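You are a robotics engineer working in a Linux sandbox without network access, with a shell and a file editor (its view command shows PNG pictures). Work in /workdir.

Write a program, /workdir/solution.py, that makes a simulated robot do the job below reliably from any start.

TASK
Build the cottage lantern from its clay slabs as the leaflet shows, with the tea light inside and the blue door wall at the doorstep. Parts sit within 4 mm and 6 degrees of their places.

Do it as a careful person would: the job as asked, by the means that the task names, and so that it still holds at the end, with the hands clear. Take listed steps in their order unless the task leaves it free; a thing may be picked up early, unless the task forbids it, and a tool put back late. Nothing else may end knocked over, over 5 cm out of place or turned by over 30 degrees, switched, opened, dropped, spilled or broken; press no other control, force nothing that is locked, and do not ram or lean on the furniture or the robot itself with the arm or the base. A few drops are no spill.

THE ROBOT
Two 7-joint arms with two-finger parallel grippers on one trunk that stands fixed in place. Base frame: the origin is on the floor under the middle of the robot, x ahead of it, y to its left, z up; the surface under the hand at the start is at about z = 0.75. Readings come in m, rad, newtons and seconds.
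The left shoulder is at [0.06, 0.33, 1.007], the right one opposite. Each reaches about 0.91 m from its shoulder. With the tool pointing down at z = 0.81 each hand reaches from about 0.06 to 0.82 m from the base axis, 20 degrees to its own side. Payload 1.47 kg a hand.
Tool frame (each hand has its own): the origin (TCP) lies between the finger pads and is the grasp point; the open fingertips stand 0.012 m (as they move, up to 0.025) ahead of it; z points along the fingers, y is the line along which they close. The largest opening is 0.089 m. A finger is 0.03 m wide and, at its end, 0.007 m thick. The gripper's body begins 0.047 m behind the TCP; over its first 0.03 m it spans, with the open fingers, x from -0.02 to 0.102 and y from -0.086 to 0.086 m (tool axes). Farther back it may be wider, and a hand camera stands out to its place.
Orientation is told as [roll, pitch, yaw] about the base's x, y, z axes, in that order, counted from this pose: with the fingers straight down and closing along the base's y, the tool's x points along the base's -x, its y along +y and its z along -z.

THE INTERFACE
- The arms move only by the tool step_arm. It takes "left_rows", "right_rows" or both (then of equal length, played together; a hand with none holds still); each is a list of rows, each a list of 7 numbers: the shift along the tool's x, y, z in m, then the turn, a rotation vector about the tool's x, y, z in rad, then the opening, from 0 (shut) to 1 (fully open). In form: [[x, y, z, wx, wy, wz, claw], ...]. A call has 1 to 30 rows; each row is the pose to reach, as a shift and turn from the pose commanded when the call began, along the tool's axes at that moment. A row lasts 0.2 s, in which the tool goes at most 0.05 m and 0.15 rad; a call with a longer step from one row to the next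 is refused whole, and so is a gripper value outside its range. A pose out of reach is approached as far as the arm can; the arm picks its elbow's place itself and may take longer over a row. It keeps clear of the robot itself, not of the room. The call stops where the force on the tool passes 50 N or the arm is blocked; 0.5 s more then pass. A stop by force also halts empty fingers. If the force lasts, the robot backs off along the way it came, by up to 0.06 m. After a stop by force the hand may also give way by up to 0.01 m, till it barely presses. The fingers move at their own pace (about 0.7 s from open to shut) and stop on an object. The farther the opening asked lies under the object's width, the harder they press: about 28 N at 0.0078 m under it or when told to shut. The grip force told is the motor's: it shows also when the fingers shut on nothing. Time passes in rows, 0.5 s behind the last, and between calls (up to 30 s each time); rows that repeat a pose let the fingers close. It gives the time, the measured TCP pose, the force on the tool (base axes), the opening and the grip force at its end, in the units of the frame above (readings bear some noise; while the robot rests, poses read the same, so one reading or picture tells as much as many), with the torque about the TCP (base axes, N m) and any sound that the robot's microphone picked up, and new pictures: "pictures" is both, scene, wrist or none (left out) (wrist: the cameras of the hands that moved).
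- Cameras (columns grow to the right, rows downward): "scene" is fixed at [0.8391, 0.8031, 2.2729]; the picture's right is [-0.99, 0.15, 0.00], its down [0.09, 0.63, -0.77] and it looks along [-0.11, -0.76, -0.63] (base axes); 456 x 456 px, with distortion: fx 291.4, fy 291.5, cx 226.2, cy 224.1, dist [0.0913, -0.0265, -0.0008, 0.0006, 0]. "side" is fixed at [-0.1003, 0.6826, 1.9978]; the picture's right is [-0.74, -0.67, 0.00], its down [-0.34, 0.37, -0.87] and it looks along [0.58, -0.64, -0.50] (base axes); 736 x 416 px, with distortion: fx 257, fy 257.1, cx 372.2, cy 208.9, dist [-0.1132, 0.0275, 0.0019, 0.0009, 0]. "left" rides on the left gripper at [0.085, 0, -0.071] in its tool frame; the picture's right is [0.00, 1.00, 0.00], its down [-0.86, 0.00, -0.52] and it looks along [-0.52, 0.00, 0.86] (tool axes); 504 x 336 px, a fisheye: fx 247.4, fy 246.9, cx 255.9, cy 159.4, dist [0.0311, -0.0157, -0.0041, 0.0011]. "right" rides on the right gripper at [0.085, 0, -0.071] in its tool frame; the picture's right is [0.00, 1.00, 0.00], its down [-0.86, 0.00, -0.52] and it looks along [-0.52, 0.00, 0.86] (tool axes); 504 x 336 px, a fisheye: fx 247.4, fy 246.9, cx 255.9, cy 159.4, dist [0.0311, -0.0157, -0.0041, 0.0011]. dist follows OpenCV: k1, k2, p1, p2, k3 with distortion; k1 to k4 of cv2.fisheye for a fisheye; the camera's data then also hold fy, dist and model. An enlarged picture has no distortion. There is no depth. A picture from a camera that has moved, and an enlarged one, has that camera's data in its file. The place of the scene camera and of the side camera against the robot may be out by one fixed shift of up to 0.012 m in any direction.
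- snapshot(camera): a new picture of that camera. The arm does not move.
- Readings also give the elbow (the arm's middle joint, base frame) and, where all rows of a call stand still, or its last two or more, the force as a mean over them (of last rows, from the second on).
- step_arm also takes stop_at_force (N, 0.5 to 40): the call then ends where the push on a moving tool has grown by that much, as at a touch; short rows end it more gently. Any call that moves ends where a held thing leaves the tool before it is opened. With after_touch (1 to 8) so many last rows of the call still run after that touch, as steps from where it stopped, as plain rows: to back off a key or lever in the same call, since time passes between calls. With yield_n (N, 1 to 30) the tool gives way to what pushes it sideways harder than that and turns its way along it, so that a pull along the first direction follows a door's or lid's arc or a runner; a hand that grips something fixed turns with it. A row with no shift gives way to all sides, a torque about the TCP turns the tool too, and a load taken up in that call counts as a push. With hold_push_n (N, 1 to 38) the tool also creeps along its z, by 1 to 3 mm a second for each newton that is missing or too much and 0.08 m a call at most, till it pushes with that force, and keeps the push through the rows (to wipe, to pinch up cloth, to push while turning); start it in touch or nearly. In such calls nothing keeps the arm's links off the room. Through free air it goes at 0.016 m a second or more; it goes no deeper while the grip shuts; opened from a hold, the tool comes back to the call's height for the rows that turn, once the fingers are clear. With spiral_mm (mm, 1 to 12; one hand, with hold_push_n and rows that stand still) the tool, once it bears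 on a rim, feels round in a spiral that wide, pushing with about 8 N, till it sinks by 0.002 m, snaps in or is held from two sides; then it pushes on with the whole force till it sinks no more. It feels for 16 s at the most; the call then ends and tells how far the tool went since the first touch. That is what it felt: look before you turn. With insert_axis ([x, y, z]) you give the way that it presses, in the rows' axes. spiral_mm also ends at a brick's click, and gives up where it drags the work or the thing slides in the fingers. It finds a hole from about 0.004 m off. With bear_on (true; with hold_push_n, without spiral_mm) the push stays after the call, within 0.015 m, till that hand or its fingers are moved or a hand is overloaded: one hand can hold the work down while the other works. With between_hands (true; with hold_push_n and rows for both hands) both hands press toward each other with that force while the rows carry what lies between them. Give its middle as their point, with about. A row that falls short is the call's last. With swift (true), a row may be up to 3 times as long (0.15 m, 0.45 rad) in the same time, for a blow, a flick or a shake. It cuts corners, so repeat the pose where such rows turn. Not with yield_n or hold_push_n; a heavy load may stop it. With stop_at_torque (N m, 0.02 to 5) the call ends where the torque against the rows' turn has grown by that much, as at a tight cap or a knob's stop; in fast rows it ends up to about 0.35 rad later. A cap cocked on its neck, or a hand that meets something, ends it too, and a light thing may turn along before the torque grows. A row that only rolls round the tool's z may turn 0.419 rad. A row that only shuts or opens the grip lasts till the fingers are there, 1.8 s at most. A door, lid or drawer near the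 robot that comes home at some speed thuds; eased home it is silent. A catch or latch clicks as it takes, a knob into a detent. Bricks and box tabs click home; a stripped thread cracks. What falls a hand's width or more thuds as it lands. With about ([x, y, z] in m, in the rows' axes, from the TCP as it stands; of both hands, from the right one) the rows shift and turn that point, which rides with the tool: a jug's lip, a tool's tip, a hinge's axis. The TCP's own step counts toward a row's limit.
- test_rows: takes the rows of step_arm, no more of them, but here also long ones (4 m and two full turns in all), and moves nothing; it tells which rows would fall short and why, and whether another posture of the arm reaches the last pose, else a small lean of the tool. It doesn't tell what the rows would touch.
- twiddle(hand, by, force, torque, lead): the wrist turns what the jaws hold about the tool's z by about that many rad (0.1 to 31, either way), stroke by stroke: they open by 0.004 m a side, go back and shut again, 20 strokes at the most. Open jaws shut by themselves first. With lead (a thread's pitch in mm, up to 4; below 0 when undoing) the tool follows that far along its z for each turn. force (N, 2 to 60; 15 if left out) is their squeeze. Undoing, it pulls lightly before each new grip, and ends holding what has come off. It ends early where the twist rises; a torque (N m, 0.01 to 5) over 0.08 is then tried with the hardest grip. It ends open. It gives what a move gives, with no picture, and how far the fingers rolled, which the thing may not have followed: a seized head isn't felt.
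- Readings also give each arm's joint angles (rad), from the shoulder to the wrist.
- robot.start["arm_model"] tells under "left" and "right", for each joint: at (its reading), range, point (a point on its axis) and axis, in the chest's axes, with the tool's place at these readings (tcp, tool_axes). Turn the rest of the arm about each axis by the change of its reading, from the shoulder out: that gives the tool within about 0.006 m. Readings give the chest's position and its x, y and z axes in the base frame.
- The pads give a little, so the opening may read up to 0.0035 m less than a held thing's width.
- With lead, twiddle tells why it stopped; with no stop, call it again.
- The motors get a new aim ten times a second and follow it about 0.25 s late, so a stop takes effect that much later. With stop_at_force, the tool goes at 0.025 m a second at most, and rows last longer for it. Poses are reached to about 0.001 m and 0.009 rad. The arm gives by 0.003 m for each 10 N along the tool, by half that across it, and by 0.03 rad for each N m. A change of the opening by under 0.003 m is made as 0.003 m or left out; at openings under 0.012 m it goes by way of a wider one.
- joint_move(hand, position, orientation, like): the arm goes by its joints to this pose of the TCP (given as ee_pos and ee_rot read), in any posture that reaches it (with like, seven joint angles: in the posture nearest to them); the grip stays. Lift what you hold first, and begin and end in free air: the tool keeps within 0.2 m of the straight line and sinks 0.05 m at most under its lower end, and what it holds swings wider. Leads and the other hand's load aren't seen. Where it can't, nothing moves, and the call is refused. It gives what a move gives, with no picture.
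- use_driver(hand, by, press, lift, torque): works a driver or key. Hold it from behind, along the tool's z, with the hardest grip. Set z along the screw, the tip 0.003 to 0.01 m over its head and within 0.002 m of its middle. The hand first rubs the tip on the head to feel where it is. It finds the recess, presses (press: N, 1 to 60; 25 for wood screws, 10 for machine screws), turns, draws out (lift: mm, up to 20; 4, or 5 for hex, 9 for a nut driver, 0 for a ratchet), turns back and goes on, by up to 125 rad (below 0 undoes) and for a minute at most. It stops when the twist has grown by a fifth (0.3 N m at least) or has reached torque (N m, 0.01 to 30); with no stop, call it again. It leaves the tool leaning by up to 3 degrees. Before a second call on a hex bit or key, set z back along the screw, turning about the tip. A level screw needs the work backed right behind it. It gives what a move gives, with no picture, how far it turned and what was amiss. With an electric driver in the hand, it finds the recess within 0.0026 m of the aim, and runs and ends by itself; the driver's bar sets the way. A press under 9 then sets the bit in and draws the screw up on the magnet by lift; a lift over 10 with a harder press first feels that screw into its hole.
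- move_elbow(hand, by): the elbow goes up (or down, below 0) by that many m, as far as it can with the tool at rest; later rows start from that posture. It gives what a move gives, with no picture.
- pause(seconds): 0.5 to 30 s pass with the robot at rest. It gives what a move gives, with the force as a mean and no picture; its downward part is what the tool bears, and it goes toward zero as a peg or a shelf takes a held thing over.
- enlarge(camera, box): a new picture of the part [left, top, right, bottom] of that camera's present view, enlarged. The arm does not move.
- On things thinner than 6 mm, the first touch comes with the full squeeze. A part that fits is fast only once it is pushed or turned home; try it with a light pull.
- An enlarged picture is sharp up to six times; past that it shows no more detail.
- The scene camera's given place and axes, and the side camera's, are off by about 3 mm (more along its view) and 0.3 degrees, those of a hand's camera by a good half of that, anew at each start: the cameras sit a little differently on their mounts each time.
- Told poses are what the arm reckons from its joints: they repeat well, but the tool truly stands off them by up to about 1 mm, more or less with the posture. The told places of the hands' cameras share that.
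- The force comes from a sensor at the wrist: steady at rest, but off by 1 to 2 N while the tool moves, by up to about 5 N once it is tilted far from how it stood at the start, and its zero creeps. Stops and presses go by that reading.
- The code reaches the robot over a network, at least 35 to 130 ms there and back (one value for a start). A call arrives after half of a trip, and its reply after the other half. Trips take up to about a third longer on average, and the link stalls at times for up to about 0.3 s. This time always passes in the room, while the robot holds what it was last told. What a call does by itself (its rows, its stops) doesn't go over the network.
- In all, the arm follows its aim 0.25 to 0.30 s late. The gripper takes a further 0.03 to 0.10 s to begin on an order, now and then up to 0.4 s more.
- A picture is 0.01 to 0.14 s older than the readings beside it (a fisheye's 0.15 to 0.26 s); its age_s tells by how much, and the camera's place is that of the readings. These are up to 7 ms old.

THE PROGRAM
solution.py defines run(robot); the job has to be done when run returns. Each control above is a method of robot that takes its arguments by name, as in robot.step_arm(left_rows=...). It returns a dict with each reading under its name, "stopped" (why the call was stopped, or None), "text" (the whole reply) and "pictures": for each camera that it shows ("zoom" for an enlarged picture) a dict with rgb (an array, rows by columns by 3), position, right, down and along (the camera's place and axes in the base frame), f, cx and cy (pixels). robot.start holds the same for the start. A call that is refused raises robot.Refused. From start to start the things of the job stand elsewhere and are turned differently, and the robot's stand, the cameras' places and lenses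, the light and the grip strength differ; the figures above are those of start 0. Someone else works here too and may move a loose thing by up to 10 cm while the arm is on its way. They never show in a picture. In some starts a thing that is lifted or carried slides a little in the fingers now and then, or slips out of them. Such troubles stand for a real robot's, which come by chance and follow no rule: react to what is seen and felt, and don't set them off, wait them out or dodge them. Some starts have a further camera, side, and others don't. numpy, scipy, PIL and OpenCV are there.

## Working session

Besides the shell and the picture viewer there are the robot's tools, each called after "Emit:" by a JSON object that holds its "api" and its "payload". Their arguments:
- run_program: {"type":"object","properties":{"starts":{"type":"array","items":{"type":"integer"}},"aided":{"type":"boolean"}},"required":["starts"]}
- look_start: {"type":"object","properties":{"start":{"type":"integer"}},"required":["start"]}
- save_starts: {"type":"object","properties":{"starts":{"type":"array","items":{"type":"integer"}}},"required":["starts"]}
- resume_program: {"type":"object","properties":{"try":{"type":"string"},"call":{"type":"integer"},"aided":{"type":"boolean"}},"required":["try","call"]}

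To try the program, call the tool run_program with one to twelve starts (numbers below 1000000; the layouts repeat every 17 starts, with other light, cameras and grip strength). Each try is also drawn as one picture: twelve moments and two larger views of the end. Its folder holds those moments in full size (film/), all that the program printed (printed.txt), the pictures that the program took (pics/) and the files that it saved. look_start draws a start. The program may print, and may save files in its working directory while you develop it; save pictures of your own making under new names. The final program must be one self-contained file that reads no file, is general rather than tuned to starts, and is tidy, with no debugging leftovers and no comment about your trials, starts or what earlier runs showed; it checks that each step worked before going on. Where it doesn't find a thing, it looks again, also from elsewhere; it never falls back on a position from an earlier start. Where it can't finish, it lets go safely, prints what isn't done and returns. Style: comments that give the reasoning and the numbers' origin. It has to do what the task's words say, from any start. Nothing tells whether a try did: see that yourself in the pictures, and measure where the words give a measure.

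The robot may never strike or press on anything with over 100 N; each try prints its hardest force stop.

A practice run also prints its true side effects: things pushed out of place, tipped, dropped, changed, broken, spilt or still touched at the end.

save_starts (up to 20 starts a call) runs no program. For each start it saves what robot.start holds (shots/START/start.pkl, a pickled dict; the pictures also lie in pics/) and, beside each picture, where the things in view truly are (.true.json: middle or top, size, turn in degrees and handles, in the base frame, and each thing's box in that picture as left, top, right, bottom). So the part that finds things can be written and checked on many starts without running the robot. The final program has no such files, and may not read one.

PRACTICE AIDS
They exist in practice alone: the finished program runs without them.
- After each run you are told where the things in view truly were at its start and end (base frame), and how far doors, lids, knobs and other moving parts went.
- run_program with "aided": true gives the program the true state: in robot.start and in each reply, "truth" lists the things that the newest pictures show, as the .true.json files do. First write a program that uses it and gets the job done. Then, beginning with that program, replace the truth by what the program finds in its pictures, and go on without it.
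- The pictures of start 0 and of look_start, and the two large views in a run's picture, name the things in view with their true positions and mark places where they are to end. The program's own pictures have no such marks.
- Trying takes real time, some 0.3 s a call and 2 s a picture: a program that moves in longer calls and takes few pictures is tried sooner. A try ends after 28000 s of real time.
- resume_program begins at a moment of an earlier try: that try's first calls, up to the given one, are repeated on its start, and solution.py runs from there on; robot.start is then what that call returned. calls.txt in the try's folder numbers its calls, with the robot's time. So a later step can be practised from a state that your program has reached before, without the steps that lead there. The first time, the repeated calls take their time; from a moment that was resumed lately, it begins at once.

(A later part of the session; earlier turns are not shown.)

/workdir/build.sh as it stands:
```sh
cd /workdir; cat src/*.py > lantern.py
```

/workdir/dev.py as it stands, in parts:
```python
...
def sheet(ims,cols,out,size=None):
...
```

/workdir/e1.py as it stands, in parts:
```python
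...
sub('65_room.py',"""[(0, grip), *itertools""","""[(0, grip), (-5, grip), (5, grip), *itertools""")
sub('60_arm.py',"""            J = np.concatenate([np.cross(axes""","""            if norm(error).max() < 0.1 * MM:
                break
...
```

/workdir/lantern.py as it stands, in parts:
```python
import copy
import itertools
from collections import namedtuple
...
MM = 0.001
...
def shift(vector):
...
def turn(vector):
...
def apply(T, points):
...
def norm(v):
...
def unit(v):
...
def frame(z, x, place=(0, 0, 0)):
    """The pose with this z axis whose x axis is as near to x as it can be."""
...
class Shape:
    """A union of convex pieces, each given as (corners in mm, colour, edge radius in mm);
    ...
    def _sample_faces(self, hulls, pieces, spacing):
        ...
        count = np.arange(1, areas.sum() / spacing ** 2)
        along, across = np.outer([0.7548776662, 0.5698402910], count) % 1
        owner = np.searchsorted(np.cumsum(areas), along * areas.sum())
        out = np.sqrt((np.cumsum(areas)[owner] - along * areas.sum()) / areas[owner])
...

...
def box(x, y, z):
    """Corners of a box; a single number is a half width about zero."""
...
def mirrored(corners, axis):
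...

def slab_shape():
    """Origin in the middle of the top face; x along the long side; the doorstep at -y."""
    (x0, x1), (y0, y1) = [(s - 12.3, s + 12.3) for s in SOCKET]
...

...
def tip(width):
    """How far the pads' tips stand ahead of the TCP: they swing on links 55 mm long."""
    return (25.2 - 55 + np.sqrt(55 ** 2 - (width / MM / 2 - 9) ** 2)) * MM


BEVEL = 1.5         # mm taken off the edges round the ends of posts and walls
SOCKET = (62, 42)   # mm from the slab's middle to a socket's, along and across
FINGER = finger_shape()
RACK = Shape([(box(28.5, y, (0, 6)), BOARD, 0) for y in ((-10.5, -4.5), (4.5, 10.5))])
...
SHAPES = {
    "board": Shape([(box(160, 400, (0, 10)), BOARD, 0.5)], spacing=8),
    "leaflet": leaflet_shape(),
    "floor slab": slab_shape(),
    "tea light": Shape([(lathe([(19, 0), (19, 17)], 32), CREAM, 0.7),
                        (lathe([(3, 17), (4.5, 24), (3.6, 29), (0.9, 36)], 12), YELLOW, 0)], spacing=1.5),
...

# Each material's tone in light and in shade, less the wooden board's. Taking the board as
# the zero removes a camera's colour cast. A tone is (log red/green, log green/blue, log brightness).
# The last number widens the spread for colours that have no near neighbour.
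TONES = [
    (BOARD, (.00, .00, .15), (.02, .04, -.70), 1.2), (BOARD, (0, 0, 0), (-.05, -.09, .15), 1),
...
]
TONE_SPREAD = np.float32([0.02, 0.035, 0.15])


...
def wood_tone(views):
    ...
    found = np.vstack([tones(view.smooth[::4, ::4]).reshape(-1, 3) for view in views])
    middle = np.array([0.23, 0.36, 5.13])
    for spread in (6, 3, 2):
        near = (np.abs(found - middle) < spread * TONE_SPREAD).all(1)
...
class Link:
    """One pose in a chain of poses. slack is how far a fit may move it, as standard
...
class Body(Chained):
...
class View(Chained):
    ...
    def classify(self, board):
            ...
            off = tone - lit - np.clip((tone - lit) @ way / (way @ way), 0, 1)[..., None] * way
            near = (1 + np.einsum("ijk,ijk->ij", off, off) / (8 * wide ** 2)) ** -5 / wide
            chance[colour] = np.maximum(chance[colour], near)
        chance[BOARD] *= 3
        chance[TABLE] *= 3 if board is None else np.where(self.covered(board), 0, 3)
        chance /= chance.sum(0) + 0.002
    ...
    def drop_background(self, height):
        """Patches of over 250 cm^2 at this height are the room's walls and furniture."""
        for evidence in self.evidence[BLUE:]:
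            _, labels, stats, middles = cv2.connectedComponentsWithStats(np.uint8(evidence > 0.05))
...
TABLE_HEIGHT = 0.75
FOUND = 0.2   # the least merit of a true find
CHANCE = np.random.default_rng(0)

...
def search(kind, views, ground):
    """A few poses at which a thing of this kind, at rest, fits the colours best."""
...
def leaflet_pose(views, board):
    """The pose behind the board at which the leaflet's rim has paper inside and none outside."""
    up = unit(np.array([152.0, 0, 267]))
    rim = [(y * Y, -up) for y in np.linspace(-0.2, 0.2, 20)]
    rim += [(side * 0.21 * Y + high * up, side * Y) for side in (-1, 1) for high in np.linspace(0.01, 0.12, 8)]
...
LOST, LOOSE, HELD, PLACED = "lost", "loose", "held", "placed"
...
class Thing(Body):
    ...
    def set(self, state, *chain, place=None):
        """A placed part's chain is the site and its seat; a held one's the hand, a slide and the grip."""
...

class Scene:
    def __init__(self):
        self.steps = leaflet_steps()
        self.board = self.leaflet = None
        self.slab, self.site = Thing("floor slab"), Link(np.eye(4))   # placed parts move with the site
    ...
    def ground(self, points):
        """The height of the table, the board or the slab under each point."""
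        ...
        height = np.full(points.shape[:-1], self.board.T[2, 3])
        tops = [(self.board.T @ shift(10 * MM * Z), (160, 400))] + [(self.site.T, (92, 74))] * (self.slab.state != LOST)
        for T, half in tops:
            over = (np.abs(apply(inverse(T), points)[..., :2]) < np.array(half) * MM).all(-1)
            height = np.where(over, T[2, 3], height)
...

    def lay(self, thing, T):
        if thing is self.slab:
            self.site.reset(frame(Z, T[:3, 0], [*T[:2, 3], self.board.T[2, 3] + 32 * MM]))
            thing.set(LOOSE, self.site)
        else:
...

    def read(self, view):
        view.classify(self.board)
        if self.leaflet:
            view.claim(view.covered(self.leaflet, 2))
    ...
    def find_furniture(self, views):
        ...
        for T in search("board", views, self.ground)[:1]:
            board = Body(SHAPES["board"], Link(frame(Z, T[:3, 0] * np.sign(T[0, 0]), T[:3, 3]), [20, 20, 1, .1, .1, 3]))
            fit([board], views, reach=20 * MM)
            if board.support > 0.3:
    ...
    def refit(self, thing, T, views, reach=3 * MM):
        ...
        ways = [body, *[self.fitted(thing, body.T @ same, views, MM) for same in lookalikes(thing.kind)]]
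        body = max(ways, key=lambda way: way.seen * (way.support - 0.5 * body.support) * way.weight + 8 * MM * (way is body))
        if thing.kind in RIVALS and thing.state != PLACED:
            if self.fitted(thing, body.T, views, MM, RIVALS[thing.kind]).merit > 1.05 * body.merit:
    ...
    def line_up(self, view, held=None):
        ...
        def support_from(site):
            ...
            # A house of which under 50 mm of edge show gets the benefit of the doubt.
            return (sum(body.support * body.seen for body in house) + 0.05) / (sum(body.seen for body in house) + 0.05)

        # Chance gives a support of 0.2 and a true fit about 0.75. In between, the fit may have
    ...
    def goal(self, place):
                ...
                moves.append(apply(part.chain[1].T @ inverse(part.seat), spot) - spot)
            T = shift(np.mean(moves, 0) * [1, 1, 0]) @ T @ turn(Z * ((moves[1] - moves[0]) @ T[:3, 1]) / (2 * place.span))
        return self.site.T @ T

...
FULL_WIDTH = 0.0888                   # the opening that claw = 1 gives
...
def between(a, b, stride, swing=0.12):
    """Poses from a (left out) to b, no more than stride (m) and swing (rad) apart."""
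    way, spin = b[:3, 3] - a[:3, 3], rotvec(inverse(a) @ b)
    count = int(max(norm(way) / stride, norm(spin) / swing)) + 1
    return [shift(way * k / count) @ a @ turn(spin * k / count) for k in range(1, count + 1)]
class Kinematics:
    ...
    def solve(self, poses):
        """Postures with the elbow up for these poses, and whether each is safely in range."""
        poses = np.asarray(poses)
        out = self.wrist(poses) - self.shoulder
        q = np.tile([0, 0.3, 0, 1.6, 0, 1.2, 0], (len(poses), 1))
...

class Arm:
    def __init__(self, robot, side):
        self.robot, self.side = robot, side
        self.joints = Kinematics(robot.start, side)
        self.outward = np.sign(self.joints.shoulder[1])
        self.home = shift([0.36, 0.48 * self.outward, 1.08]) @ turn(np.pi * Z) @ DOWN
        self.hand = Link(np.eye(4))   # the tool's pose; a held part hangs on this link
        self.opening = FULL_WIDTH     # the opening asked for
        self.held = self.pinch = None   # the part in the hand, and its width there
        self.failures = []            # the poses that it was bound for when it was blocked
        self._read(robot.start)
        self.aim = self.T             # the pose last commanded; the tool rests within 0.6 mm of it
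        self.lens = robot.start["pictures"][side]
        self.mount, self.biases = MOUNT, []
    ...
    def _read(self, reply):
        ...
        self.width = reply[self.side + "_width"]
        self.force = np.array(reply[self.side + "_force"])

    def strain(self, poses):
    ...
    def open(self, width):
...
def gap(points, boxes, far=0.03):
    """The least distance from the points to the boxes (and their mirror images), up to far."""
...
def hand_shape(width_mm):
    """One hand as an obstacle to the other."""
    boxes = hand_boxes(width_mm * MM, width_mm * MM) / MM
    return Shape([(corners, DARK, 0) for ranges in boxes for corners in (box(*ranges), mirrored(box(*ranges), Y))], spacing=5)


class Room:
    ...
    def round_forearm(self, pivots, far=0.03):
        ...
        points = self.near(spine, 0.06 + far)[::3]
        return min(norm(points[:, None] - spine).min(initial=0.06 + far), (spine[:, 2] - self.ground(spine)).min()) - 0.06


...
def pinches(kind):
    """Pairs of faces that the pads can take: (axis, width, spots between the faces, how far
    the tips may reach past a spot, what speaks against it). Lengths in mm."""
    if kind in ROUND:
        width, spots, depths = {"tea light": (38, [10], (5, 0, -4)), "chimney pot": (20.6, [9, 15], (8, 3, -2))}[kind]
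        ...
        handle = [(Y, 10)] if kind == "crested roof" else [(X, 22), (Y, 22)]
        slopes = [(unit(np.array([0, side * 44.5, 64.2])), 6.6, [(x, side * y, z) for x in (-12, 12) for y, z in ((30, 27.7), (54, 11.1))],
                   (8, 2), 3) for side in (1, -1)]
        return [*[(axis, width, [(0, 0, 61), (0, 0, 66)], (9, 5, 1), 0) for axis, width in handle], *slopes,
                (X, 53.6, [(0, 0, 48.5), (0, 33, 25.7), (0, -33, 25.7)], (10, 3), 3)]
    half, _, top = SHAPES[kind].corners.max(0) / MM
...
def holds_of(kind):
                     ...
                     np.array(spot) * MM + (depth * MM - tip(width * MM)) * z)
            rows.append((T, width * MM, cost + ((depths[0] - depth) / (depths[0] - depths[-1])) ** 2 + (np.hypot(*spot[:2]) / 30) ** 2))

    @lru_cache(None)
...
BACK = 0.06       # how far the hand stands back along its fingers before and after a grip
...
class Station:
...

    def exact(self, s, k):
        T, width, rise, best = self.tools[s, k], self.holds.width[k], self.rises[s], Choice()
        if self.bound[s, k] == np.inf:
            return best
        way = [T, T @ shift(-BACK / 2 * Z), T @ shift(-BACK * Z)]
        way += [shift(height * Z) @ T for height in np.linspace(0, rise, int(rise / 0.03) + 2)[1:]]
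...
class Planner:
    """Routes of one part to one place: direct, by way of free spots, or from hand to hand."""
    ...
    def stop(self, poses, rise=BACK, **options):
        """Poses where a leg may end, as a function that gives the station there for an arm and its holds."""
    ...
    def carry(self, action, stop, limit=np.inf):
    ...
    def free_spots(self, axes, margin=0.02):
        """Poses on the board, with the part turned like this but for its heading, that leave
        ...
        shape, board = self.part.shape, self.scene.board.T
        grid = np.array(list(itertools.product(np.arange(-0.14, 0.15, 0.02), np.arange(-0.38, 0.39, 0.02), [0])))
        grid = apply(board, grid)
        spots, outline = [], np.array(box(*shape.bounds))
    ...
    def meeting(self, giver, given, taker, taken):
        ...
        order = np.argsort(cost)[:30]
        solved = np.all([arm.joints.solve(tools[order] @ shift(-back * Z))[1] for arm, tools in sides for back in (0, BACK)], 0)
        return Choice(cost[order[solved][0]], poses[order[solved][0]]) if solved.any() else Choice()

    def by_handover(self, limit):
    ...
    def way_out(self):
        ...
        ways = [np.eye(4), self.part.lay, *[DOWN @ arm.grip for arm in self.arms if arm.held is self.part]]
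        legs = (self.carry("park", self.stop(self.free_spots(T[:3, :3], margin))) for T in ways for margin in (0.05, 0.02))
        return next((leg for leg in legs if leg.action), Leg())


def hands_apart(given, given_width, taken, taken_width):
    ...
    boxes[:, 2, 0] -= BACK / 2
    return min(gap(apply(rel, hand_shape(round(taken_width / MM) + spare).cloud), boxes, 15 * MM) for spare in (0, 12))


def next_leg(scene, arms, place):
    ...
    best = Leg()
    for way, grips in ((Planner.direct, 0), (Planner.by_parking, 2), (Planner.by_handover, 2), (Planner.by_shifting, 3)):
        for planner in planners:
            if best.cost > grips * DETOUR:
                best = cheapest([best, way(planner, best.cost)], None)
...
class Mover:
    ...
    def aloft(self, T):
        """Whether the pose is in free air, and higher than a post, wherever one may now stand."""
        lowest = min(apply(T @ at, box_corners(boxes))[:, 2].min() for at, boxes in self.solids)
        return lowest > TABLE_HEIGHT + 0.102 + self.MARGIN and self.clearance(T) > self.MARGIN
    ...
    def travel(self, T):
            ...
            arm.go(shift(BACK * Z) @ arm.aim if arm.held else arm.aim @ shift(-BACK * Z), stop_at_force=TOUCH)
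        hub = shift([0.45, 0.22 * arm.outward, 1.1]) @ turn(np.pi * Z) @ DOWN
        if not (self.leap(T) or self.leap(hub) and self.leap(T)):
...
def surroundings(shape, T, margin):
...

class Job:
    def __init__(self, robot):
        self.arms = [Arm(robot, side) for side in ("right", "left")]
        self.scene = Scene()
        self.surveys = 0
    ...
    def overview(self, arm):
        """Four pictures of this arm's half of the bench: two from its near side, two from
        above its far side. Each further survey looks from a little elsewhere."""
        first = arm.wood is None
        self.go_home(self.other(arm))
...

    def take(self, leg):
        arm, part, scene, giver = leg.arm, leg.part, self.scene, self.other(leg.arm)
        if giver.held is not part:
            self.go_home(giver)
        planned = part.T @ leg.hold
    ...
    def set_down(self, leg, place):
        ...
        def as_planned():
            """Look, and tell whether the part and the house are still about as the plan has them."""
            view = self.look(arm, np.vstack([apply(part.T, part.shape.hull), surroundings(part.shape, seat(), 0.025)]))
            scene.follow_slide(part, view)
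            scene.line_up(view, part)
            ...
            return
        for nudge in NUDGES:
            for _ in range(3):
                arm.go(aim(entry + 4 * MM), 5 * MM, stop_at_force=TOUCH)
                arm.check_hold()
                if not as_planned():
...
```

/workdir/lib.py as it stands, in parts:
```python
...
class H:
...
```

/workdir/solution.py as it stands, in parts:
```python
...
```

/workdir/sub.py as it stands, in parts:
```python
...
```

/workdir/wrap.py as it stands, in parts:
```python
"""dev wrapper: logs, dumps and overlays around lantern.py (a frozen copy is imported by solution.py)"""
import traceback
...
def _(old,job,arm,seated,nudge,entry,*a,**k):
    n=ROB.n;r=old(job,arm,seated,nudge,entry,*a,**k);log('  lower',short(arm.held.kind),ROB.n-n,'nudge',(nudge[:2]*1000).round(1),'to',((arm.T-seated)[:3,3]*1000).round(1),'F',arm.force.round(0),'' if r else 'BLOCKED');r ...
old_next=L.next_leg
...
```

View /workdir/runs/024_start19/film.png

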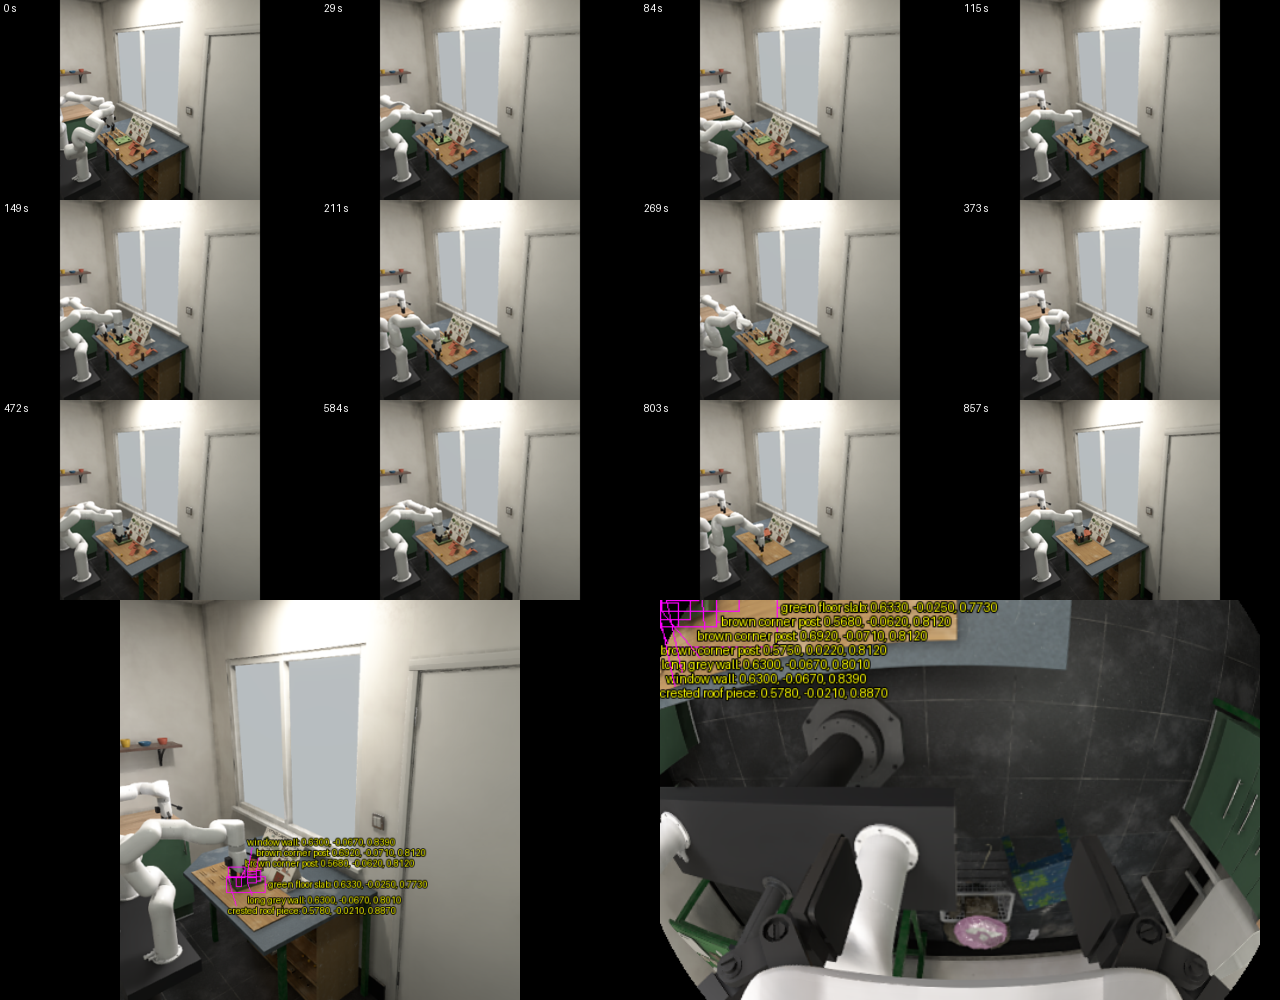

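```bash
cd /workdir && cat fin.py; ls runs/024_start19/pics | tail -22; ls runs/024_start19/film
```

```text
from dev import *
ims=[]
for r in sys.argv[1:]:
    f=sorted(glob.glob(f'runs/{r}/pics/*zoom.png'))[-1]
    im=cv2.imread(f);cv2.putText(im,r,(3,14),0,.5,(255,255,0),1);ims.append(im)
sheet(ims,3,'v/a.png',420)
485_zoom.json
485_zoom.png
487_zoom.json
487_zoom.png
491_zoom.json
491_zoom.png
494_zoom.json
494_zoom.png
496_zoom.json
496_zoom.png
498_zoom.json
498_zoom.png
500_zoom.json
500_zoom.png
504_zoom.json
504_zoom.png
506_zoom.json
506_zoom.png
508_zoom.json
508_zoom.png
510_zoom.json
510_zoom.png
00_0s.png
01_29s.png
02_84s.png
03_115s.png
04_149s.png
05_211s.png
06_269s.png
07_373s.png
08_472s.png
09_584s.png
10_803s.png
11_857s.png
```

```bash
cd /workdir && cat > fin.py <<'E'
"""for each run: the check picture after the pot, and the middle of a last survey picture"""
from dev import *
ims=[]
for r in sys.argv[1:]:
    F=sorted(glob.glob(f'runs/{r}/pics/*zoom.png'),key=lambda f:int(os.path.basename(f).split('_')[0]))
    for f in (F[-9],F[-4]):
        im=cv2.imread(f);im=cv2.resize(im,None,fx=400/max(im.shape),fy=400/max(im.shape),interpolation=cv2.INTER_AREA);cv2.putText(im,r,(3,14),0,.5,(255,255,0),1);ims.append(im)
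sheet(ims,4,'v/a.png')
E
python3 fin.py 024_start19 024_start20; grep -n -E "^(36[6-9]|37[0-6]) " runs/024_start20/mycalls.txt | cut -c1-150; grep -E "^\[(37[0-9])\]" runs/024_start20/log.txt
```

```text
266:367 642.4 step_arm r (2, [0.0, 0.0, 0.0], 26) [ 683.7 -101.8  965.1] F [ 0.4 -0.1 -0.1] w 26.4 
267:368 646.5 joint_move r  [ 718.8 -261.1  961.2] F [ 0.3 -0.1 -0.2] w 26.4 
268:369 648.1 step_arm r (5, [0.0, 0.0, 60.0], 26) [ 718.5 -260.9  900.6] F [0.5 0.1 0. ] w 26.4 
269:371 649.3 step_arm r (2, [-0.2, 0.6, 15.0], 26) [ 718.2 -260.4  885.5] F [0.4 0.  0. ] w 26.4 
270:372 652.6 step_arm r (13, [-0.0, 0.0, 45.0], 26) [ 718.4 -260.6  840.8] F [0.5 0.1 0.2] w 26.4 
271:373 654.0 step_arm r (2, [0.0, 0.0, 0.0], 0) [ 718.4 -260.6  840.8] F [0.4 0.1 0.2] w 0.0 
272:374 655.2 step_arm r (2, [0.0, 0.0, 0.0], 26) [ 718.4 -260.6  840.8] F [0.4 0.1 0.2] w 26.0 
273:375 657.5 step_arm r (8, [0.0, -0.0, -60.0], 26) [ 718.  -260.6  901. ] F [0.2 0.  0.1] w 26.0 
274:376 659.1 step_arm r (2, [0.0, 0.0, 0.0], 89) [ 718.  -260.5  901. ] F [0.2 0.  0.1] w 88.8 
[370]   refit s0.75 c0.97 moved 2.2 0.2d [-39.2  23.2  -1.2]
[375] SAY Looking again: the fingers didn't close on the crested roof
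```

View /workdir/v/a.png

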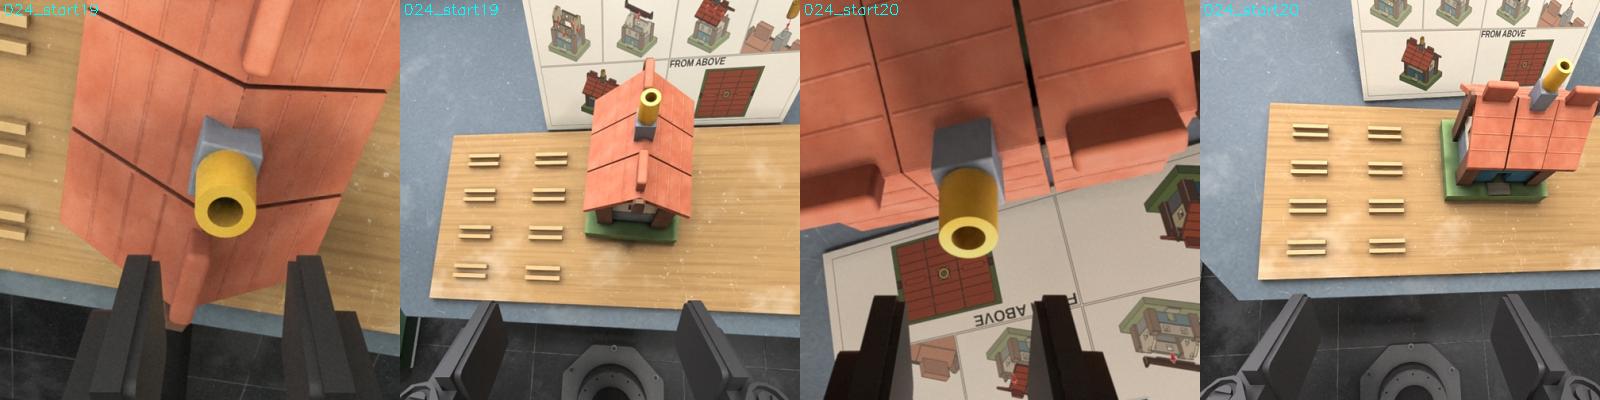

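```bash
cd /workdir && awk 'length>118{print FILENAME":"FNR": "length}' src/*.py; python3 - <<'E'
import ast,re,collections
s=open('lantern.py').read();t=ast.parse(s)
words=collections.Counter(re.findall(r'[A-Za-z_]\w*',re.sub(r'"""[\s\S]*?"""|#.*','',s)))
print('once:',[w for w,c in words.items() if c==1 and (re.search(r'def '+w+r'\b',s) or re.search(r'(^|\s|\.)'+w+r'(, \S+)* = ',s,re.M) or re.search(r'import .*\b'+w,s))])
# attributes set but never read
st,ld=set(),set()
for n in ast.walk(t):
    if isinstance(n,ast.Attribute): (st if isinstance(n.ctx,ast.Store) else ld).add(n.attr)
print('attrs never read',st-ld)
for f in ast.walk(t):
    if isinstance(f,ast.FunctionDef):
        S={n.id for n in ast.walk(f) if isinstance(n,ast.Name) and isinstance(n.ctx,ast.Store)}|{a.arg for a in f.args.args}
        L={n.id for n in ast.walk(f) if isinstance(n,ast.Name) and isinstance(n.ctx,ast.Load)}
        if S-L-{'_','self'}: print(f.name,S-L-{'_','self'})
E
```

```text
src/55_scene.py:108: 120
src/55_scene.py:151: 120
src/55_scene.py:186: 125
src/55_scene.py:254: 119
src/55_scene.py:353: 122
src/65_room.py:39: 126
src/65_room.py:66: 122
src/65_room.py:84: 139
src/65_room.py:121: 136
src/70_plan.py:185: 128
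src/70_plan.py:214: 123
src/70_plan.py:225: 119
src/70_plan.py:234: 121
src/80_job.py:224: 119
once: ['numpy', 'force', 'run']
attrs never read {'force'}
```

```bash
cd /workdir && cp lantern.py v/before_tidy.py && cat > e4.py <<'E'
from sub import *
sub('10_geometry.py','import copy\n','''"""Builds the cottage lantern as its leaflet shows, with both arms and their hand cameras.

1. Each thing is modelled as a few convex pieces. A survey from both hands finds the things
   by their colours, and then fits the models' edges to the pictures.
2. For each place, in the leaflet's order, a planner chooses a part, an arm and a hold. A part
   that lies badly is first set down in a better way, or passed to the other hand.
3. The parts' joints have about 0.6 mm of play a side, less than arm and camera are out by. So
   the house and the held part are fitted to one and the same picture, in which those errors
   cancel. The part is then lowered till it touches, let go, and looked at in its seat.
4. A failed check (a part that has been moved, has slipped or doesn't go in) raises Trouble,
   upon which the bench is surveyed anew and the work goes on from what is seen.

Lengths are in metres, except for the things' sizes and the fits' slack, which are in mm.
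"""
import copy
''')
sub('20_shapes.py','''[0.7548776662, 0.5698402910], count) % 1
''','''[0.7548776662, 0.5698402910], count) % 1   # Roberts' R2 sequence
''')
sub('20_shapes.py','''def slab_shape():
''','''# The things' sizes are measured from enlarged pictures of them, to about 0.3 mm.
BEVEL = 1.5         # taken off the edges round the ends of posts and walls
SOCKET = (62, 42)   # from the slab's middle to a socket's, along and across


def slab_shape():
''')
sub('20_shapes.py','''BEVEL = 1.5         # mm taken off the edges round the ends of posts and walls
SOCKET = (62, 42)   # mm from the slab's middle to a socket's, along and across
FINGER''','FINGER')
sub('20_shapes.py','''    """How far the pads' tips stand ahead of the TCP: they swing on links 55 mm long."""
''','''    """How far the pads' tips stand ahead of the TCP. They swing on links 55 mm long, pivoted
    9 mm off the middle, which gives the specified 12 mm when open and 25 mm at the most."""
''')
sub('30_views.py','''# Each material's tone in light and in shade, less the wooden board's. Taking the board as
# the zero removes a camera's colour cast. A tone is (log red/green, log green/blue, log brightness).
# The last number widens the spread for colours that have no near neighbour.
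''','''# Each material's tone in light and in shade, as pictures of it show it, less the wooden board's.
# Taking the board as the zero removes a camera's colour cast. A tone is (log red/green,
# log green/blue, log brightness). The last number widens the spread for colours that have no
# near neighbour.
''')
sub('30_views.py','''TONE_SPREAD = np.float32([0.02, 0.035, 0.15])
''','''TONE_SPREAD = np.float32([0.02, 0.035, 0.15])   # the scatter over one evenly lit face
''')
sub('30_views.py','''    middle = np.array([0.23, 0.36, 5.13])
''','''    middle = np.array([0.23, 0.36, 5.13])   # light wood: red 214, green 168, blue 115
''')
sub('45_view.py','''            near = (1 + np.einsum(''','''            # A bell with long tails, so that an odd pixel still goes to the nearest colour.
            near = (1 + np.einsum(''')
sub('45_view.py','''        chance[BOARD] *= 3
''','''        chance[BOARD] *= 3   # most of a picture is ground, so it wins where there is doubt
''')
sub('45_view.py','''        """Patches of over 250 cm^2 at this height are the room's walls and furniture."""
''','''        """Patches of over 250 cm^2 at this height, six times the largest wall, are the room's."""
''')
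sub('50_search.py','''FOUND = 0.2   # the least merit of a true find
''','''FOUND = 0.2   # the least merit of a find: edges met by mere chance give 0.2 with perfect colour
''')
sub('50_search.py','''    up = unit(np.array([152.0, 0, 267]))
''','''    up = unit(np.array([152.0, 0, 267]))   # along the sheet, as in leaflet_shape
''')
sub('55_scene.py','''        tops = [(self.board.T @ shift(10 * MM * Z), (160, 400))] + [(self.site.T, (92, 74))] * (self.slab.state != LOST)
        for T, half in tops:
''','''        tops = [(self.board.T @ shift(10 * MM * Z), (160, 400))]   # each with its half sizes
        if self.slab.state != LOST:
            tops.append((self.site.T, (92, 74)))
        for T, half in tops:
''')
sub('55_scene.py','''    def lay(self, thing, T):
        if thing is self.slab:
''','''    def lay(self, thing, T):
        """Note that the thing lies here. The slab (22 mm) lies level on the board (10 mm)."""
        if thing is self.slab:
''')
sub('55_scene.py','''    def read(self, view):
''','''    def read(self, view):
        """Tell the view's colours, leaving out the leaflet and the room."""
''')
sub('55_scene.py','''            board = Body(SHAPES["board"], Link(frame(Z, T[:3, 0] * np.sign(T[0, 0]), T[:3, 3]), [20, 20, 1, .1, .1, 3]))
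''','''            T = frame(Z, T[:3, 0] * np.sign(T[0, 0]), T[:3, 3])   # its x away from the robot
            board = Body(SHAPES["board"], Link(T, [20, 20, 1, .1, .1, 3]))
''')
sub('55_scene.py','''        body = max(ways, key=lambda way: way.seen * (way.support - 0.5 * body.support) * way.weight + 8 * MM * (way is body))
''','''        scores = [way.seen * (way.support - 0.5 * body.support) * way.weight for way in ways]
        scores[0] += 8 * MM
        body = ways[np.argmax(scores)]
''')
sub('55_scene.py','''            return (sum(body.support * body.seen for body in house) + 0.05) / (sum(body.seen for body in house) + 0.05)
''','''            return np.average([1, *[body.support for body in house]], weights=[0.05, *[body.seen for body in house]])
''')
sub('55_scene.py','''            T = shift(np.mean(moves, 0) * [1, 1, 0]) @ T @ turn(Z * ((moves[1] - moves[0]) @ T[:3, 1]) / (2 * place.span))
''','''            skew = (moves[1] - moves[0]) @ T[:3, 1] / (2 * place.span)
            T = shift(np.mean(moves, 0) * [1, 1, 0]) @ T @ turn(skew * Z)
''')
sub('55_scene.py','''class Scene:
    def __init__''','''class Scene:
    """All that is known about the bench."""

    def __init__''')
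sub('60_arm.py','''        self.force = np.array(reply[self.side + "_force"])
''','')
sub('60_arm.py','''class Arm:
    def __init__(self, robot, side):
''','''class Arm:
    """One arm with its hand and camera, commanded by poses in the base frame."""

    def __init__(self, robot, side):
''')
sub('60_arm.py','''        self.home = shift(''','''        # Out of the other hand's way, and out of its camera's sight of the board.
        self.home = shift(''')
sub('60_arm.py','''        self.hand = Link(np.eye(4))   # the tool's pose; a held part hangs on this link
        self.opening = FULL_WIDTH     # the opening asked for
        self.held = self.pinch = None   # the part in the hand, and its width there
        self.failures = []            # the poses that it was bound for when it was blocked
        self._read(robot.start)
        self.aim = self.T             # the pose last commanded; the tool rests within 0.6 mm of it
''','''        self.hand = Link(np.eye(4))     # the tool's pose; a held part hangs on this link
        self.opening = FULL_WIDTH       # the opening asked for
        self.held = self.pinch = None   # the part in the hand, and its width there
        self.failures = []              # the poses that it was bound for when it was blocked
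        self._read(robot.start)
        self.aim = self.T               # the pose last commanded; the tool rests within 1 mm of it
''')
sub('60_arm.py','''    """Poses from a (left out) to b, no more than stride (m) and swing (rad) apart."""
''','''    """Poses from a (left out) to b, no more than stride (m) and swing (rad) apart.
    A row may go 0.05 m and 0.15 rad."""
''')
sub('60_arm.py','''        """Postures with the elbow up for these poses, and whether each is safely in range."""
''','''        """Postures with the elbow up for these poses, and whether each is safely in range.
        Damped least squares, in which a radian counts as 0.3 m, about the hand's length."""
''')
sub('65_room.py','''    return Shape([(corners, DARK, 0) for ranges in boxes for corners in (box(*ranges), mirrored(box(*ranges), Y))], spacing=5)
''','''    halves = [box(*ranges) for ranges in boxes]
    return Shape([(corners, DARK, 0) for half in halves for corners in (half, mirrored(half, Y))], spacing=5)
''')
sub('65_room.py','''        return min(norm(points[:, None] - spine).min(initial=0.06 + far), (spine[:, 2] - self.ground(spine)).min()) - 0.06
''','''        height = (spine[:, 2] - self.ground(spine)).min()
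        return min(norm(points[:, None] - spine).min(initial=0.06 + far), height) - 0.06
''')
sub('65_room.py','''        slopes = [(unit(np.array([0, side * 44.5, 64.2])), 6.6, [(x, side * y, z) for x in (-12, 12) for y, z in ((30, 27.7), (54, 11.1))],
                   (8, 2), 3) for side in (1, -1)]
''','''        slopes = [(unit(np.array([0, side * 44.5, 64.2])), 6.6,
                   [(x, side * y, z) for x in (-12, 12) for y, z in ((30, 27.7), (54, 11.1))], (8, 2), 3)
                  for side in (1, -1)]
''')
sub('65_room.py','''the tips may reach past a spot, what speaks against it). Lengths in mm."""
''','''the tips may reach past a spot, what speaks against it). Lengths are in mm and follow from
    the shapes; the spots are spread so that some are free whichever way the part lies."""
''')
sub('65_room.py','''            rows.append((T, width * MM, cost + ((depths[0] - depth) / (depths[0] - depths[-1])) ** 2 + (np.hypot(*spot[:2]) / 30) ** 2))
''','''            shallow, off_centre = (depths[0] - depth) / (depths[0] - depths[-1]), np.hypot(*spot[:2]) / 30
            rows.append((T, width * MM, cost + shallow ** 2 + off_centre ** 2))
''')
sub('70_plan.py','''        solved = np.all([arm.joints.solve(tools[order] @ shift(-back * Z))[1] for arm, tools in sides for back in (0, BACK)], 0)
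''','''        solved = np.all([arm.joints.solve(tools[order] @ shift(-back * Z))[1]
                         for arm, tools in sides for back in (0, BACK)], 0)
''')
sub('70_plan.py','''        legs = (self.carry("park", self.stop(self.free_spots(T[:3, :3], margin))) for T in ways for margin in (0.05, 0.02))
''','''        legs = (self.carry("park", self.stop(self.free_spots(T[:3, :3], margin)))
                for T in ways for margin in (0.05, 0.02))
''')
sub('70_plan.py','''    return min(gap(apply(rel, hand_shape(round(taken_width / MM) + spare).cloud), boxes, 15 * MM) for spare in (0, 12))
''','''    takers = [hand_shape(round(taken_width / MM) + spare) for spare in (0, 12)]
    return min(gap(apply(rel, taker.cloud), boxes, 15 * MM) for taker in takers)
''')
sub('70_plan.py','''    for way, grips in ((Planner.direct, 0), (Planner.by_parking, 2), (Planner.by_handover, 2), (Planner.by_shifting, 3)):
''','''    for way, grips in ((Planner.direct, 0), (Planner.by_parking, 2),
                       (Planner.by_handover, 2), (Planner.by_shifting, 3)):
''')
sub('70_plan.py','''    def exact(self, s, k):
''','''    def exact(self, s, k):
        """The full cost of hold k at pose s. The hand needs 2.5 mm of room, since the things'
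        places are known to about 1.5 mm and its own to 1 mm; 6 mm of room costs 1. If there is
        less, the fingers may open less, at a cost of 1."""
''')
sub('70_plan.py','''        grid = np.array(list(itertools.product(np.arange(-0.14, 0.15, 0.02), np.arange(-0.38, 0.39, 0.02), [0])))
''','''        # The board is 0.32 by 0.80 m; the part stays 12 mm inside its edges.
        grid = np.array(list(itertools.product(np.arange(-0.14, 0.15, 0.02), np.arange(-0.38, 0.39, 0.02), [0])))
''')
sub('80_job.py','''            view = self.look(arm, np.vstack([apply(part.T, part.shape.hull), surroundings(part.shape, seat(), 0.025)]))
''','''            wanted = [apply(part.T, part.shape.hull), surroundings(part.shape, seat(), 0.025)]
            view = self.look(arm, np.vstack(wanted))
''')
sub('80_job.py','''        """Whether the pose is in free air, and higher than a post, wherever one may now stand."""
''','''        """Whether the pose is in free air, and higher than a post (92 mm) on the board (10 mm),
        wherever someone may have put one."""
''')
sub('80_job.py','''        hub = shift([0.45,''','''        # If no single swing is free, two may be, by way of the middle of the arm's range.
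        hub = shift([0.45,''')
sub('80_job.py','''class Job:
    def __init__''','''class Job:
    """The work itself: surveying, taking and setting down, and what is done after a trouble."""

    def __init__''')
sub('80_job.py','''    def take(self, leg):
''','''    def take(self, leg):
        """Look at the part from 0.06 m before the grip, feel the way in, shut, check the width,
        and lift it, or have the other hand let go of it."""
''')
sub('80_job.py','''        above its far side. Each further survey looks from a little elsewhere."""
''','''        above its far side, each from 0.4 m up, where it takes in about 0.4 by 0.6 m. Each
        further survey looks from a little elsewhere."""
''')
sub('80_job.py','''        for nudge in NUDGES:
            for _ in range(3):
''','''        for nudge in NUDGES:
            # The errors cancel only over a short way, so look again from 4 mm over the entry.
            for _ in range(3):
''')
E
python3 e4.py && sh build.sh && sed -i "s/,'F',arm.force.round(0),/,/" wrap.py && awk 'length>118{print FILENAME":"FNR": "length}' lantern.py; python3 -c "import wrap"; grep -n -i -E "trial|tries|earlier run|debug|start [0-9]|practice|TODO" lantern.py; wc lantern.py
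```

```text
794:def symmetries(kind):
814:        angle = min(norm(rotvec(change @ same)) for same in symmetries(kind))
982:        seats = place.T @ symmetries(part.kind)
1130:    """A move or a check failed; the caller looks again and tries anew."""
1617:            short = np.repeat(short, len(symmetries(part.kind)))
1619:                     for height, same in zip(short, itertools.cycle(symmetries(part.kind)))]
1831:# side, so tries that are 1.2 mm apart leave no gap.
  2151  14267 108975 lantern.py
```

```bash
cd /workdir && python3 - <<'E'
from sub import *
sub('60_arm.py',"# Out of the other hand's way, and out of its camera's sight of the board.","# Before the board's near corner, out of the other hand's way.")
sub('80_job.py',"so tries that are 1.2 mm apart leave no gap","so spots that are 1.2 mm apart leave no gap")
E
sh build.sh && cp lantern.py solution.py && python3 -c "import solution; print(solution.run)"
```

```text
<function run at 0x7f92e18318a0>
```

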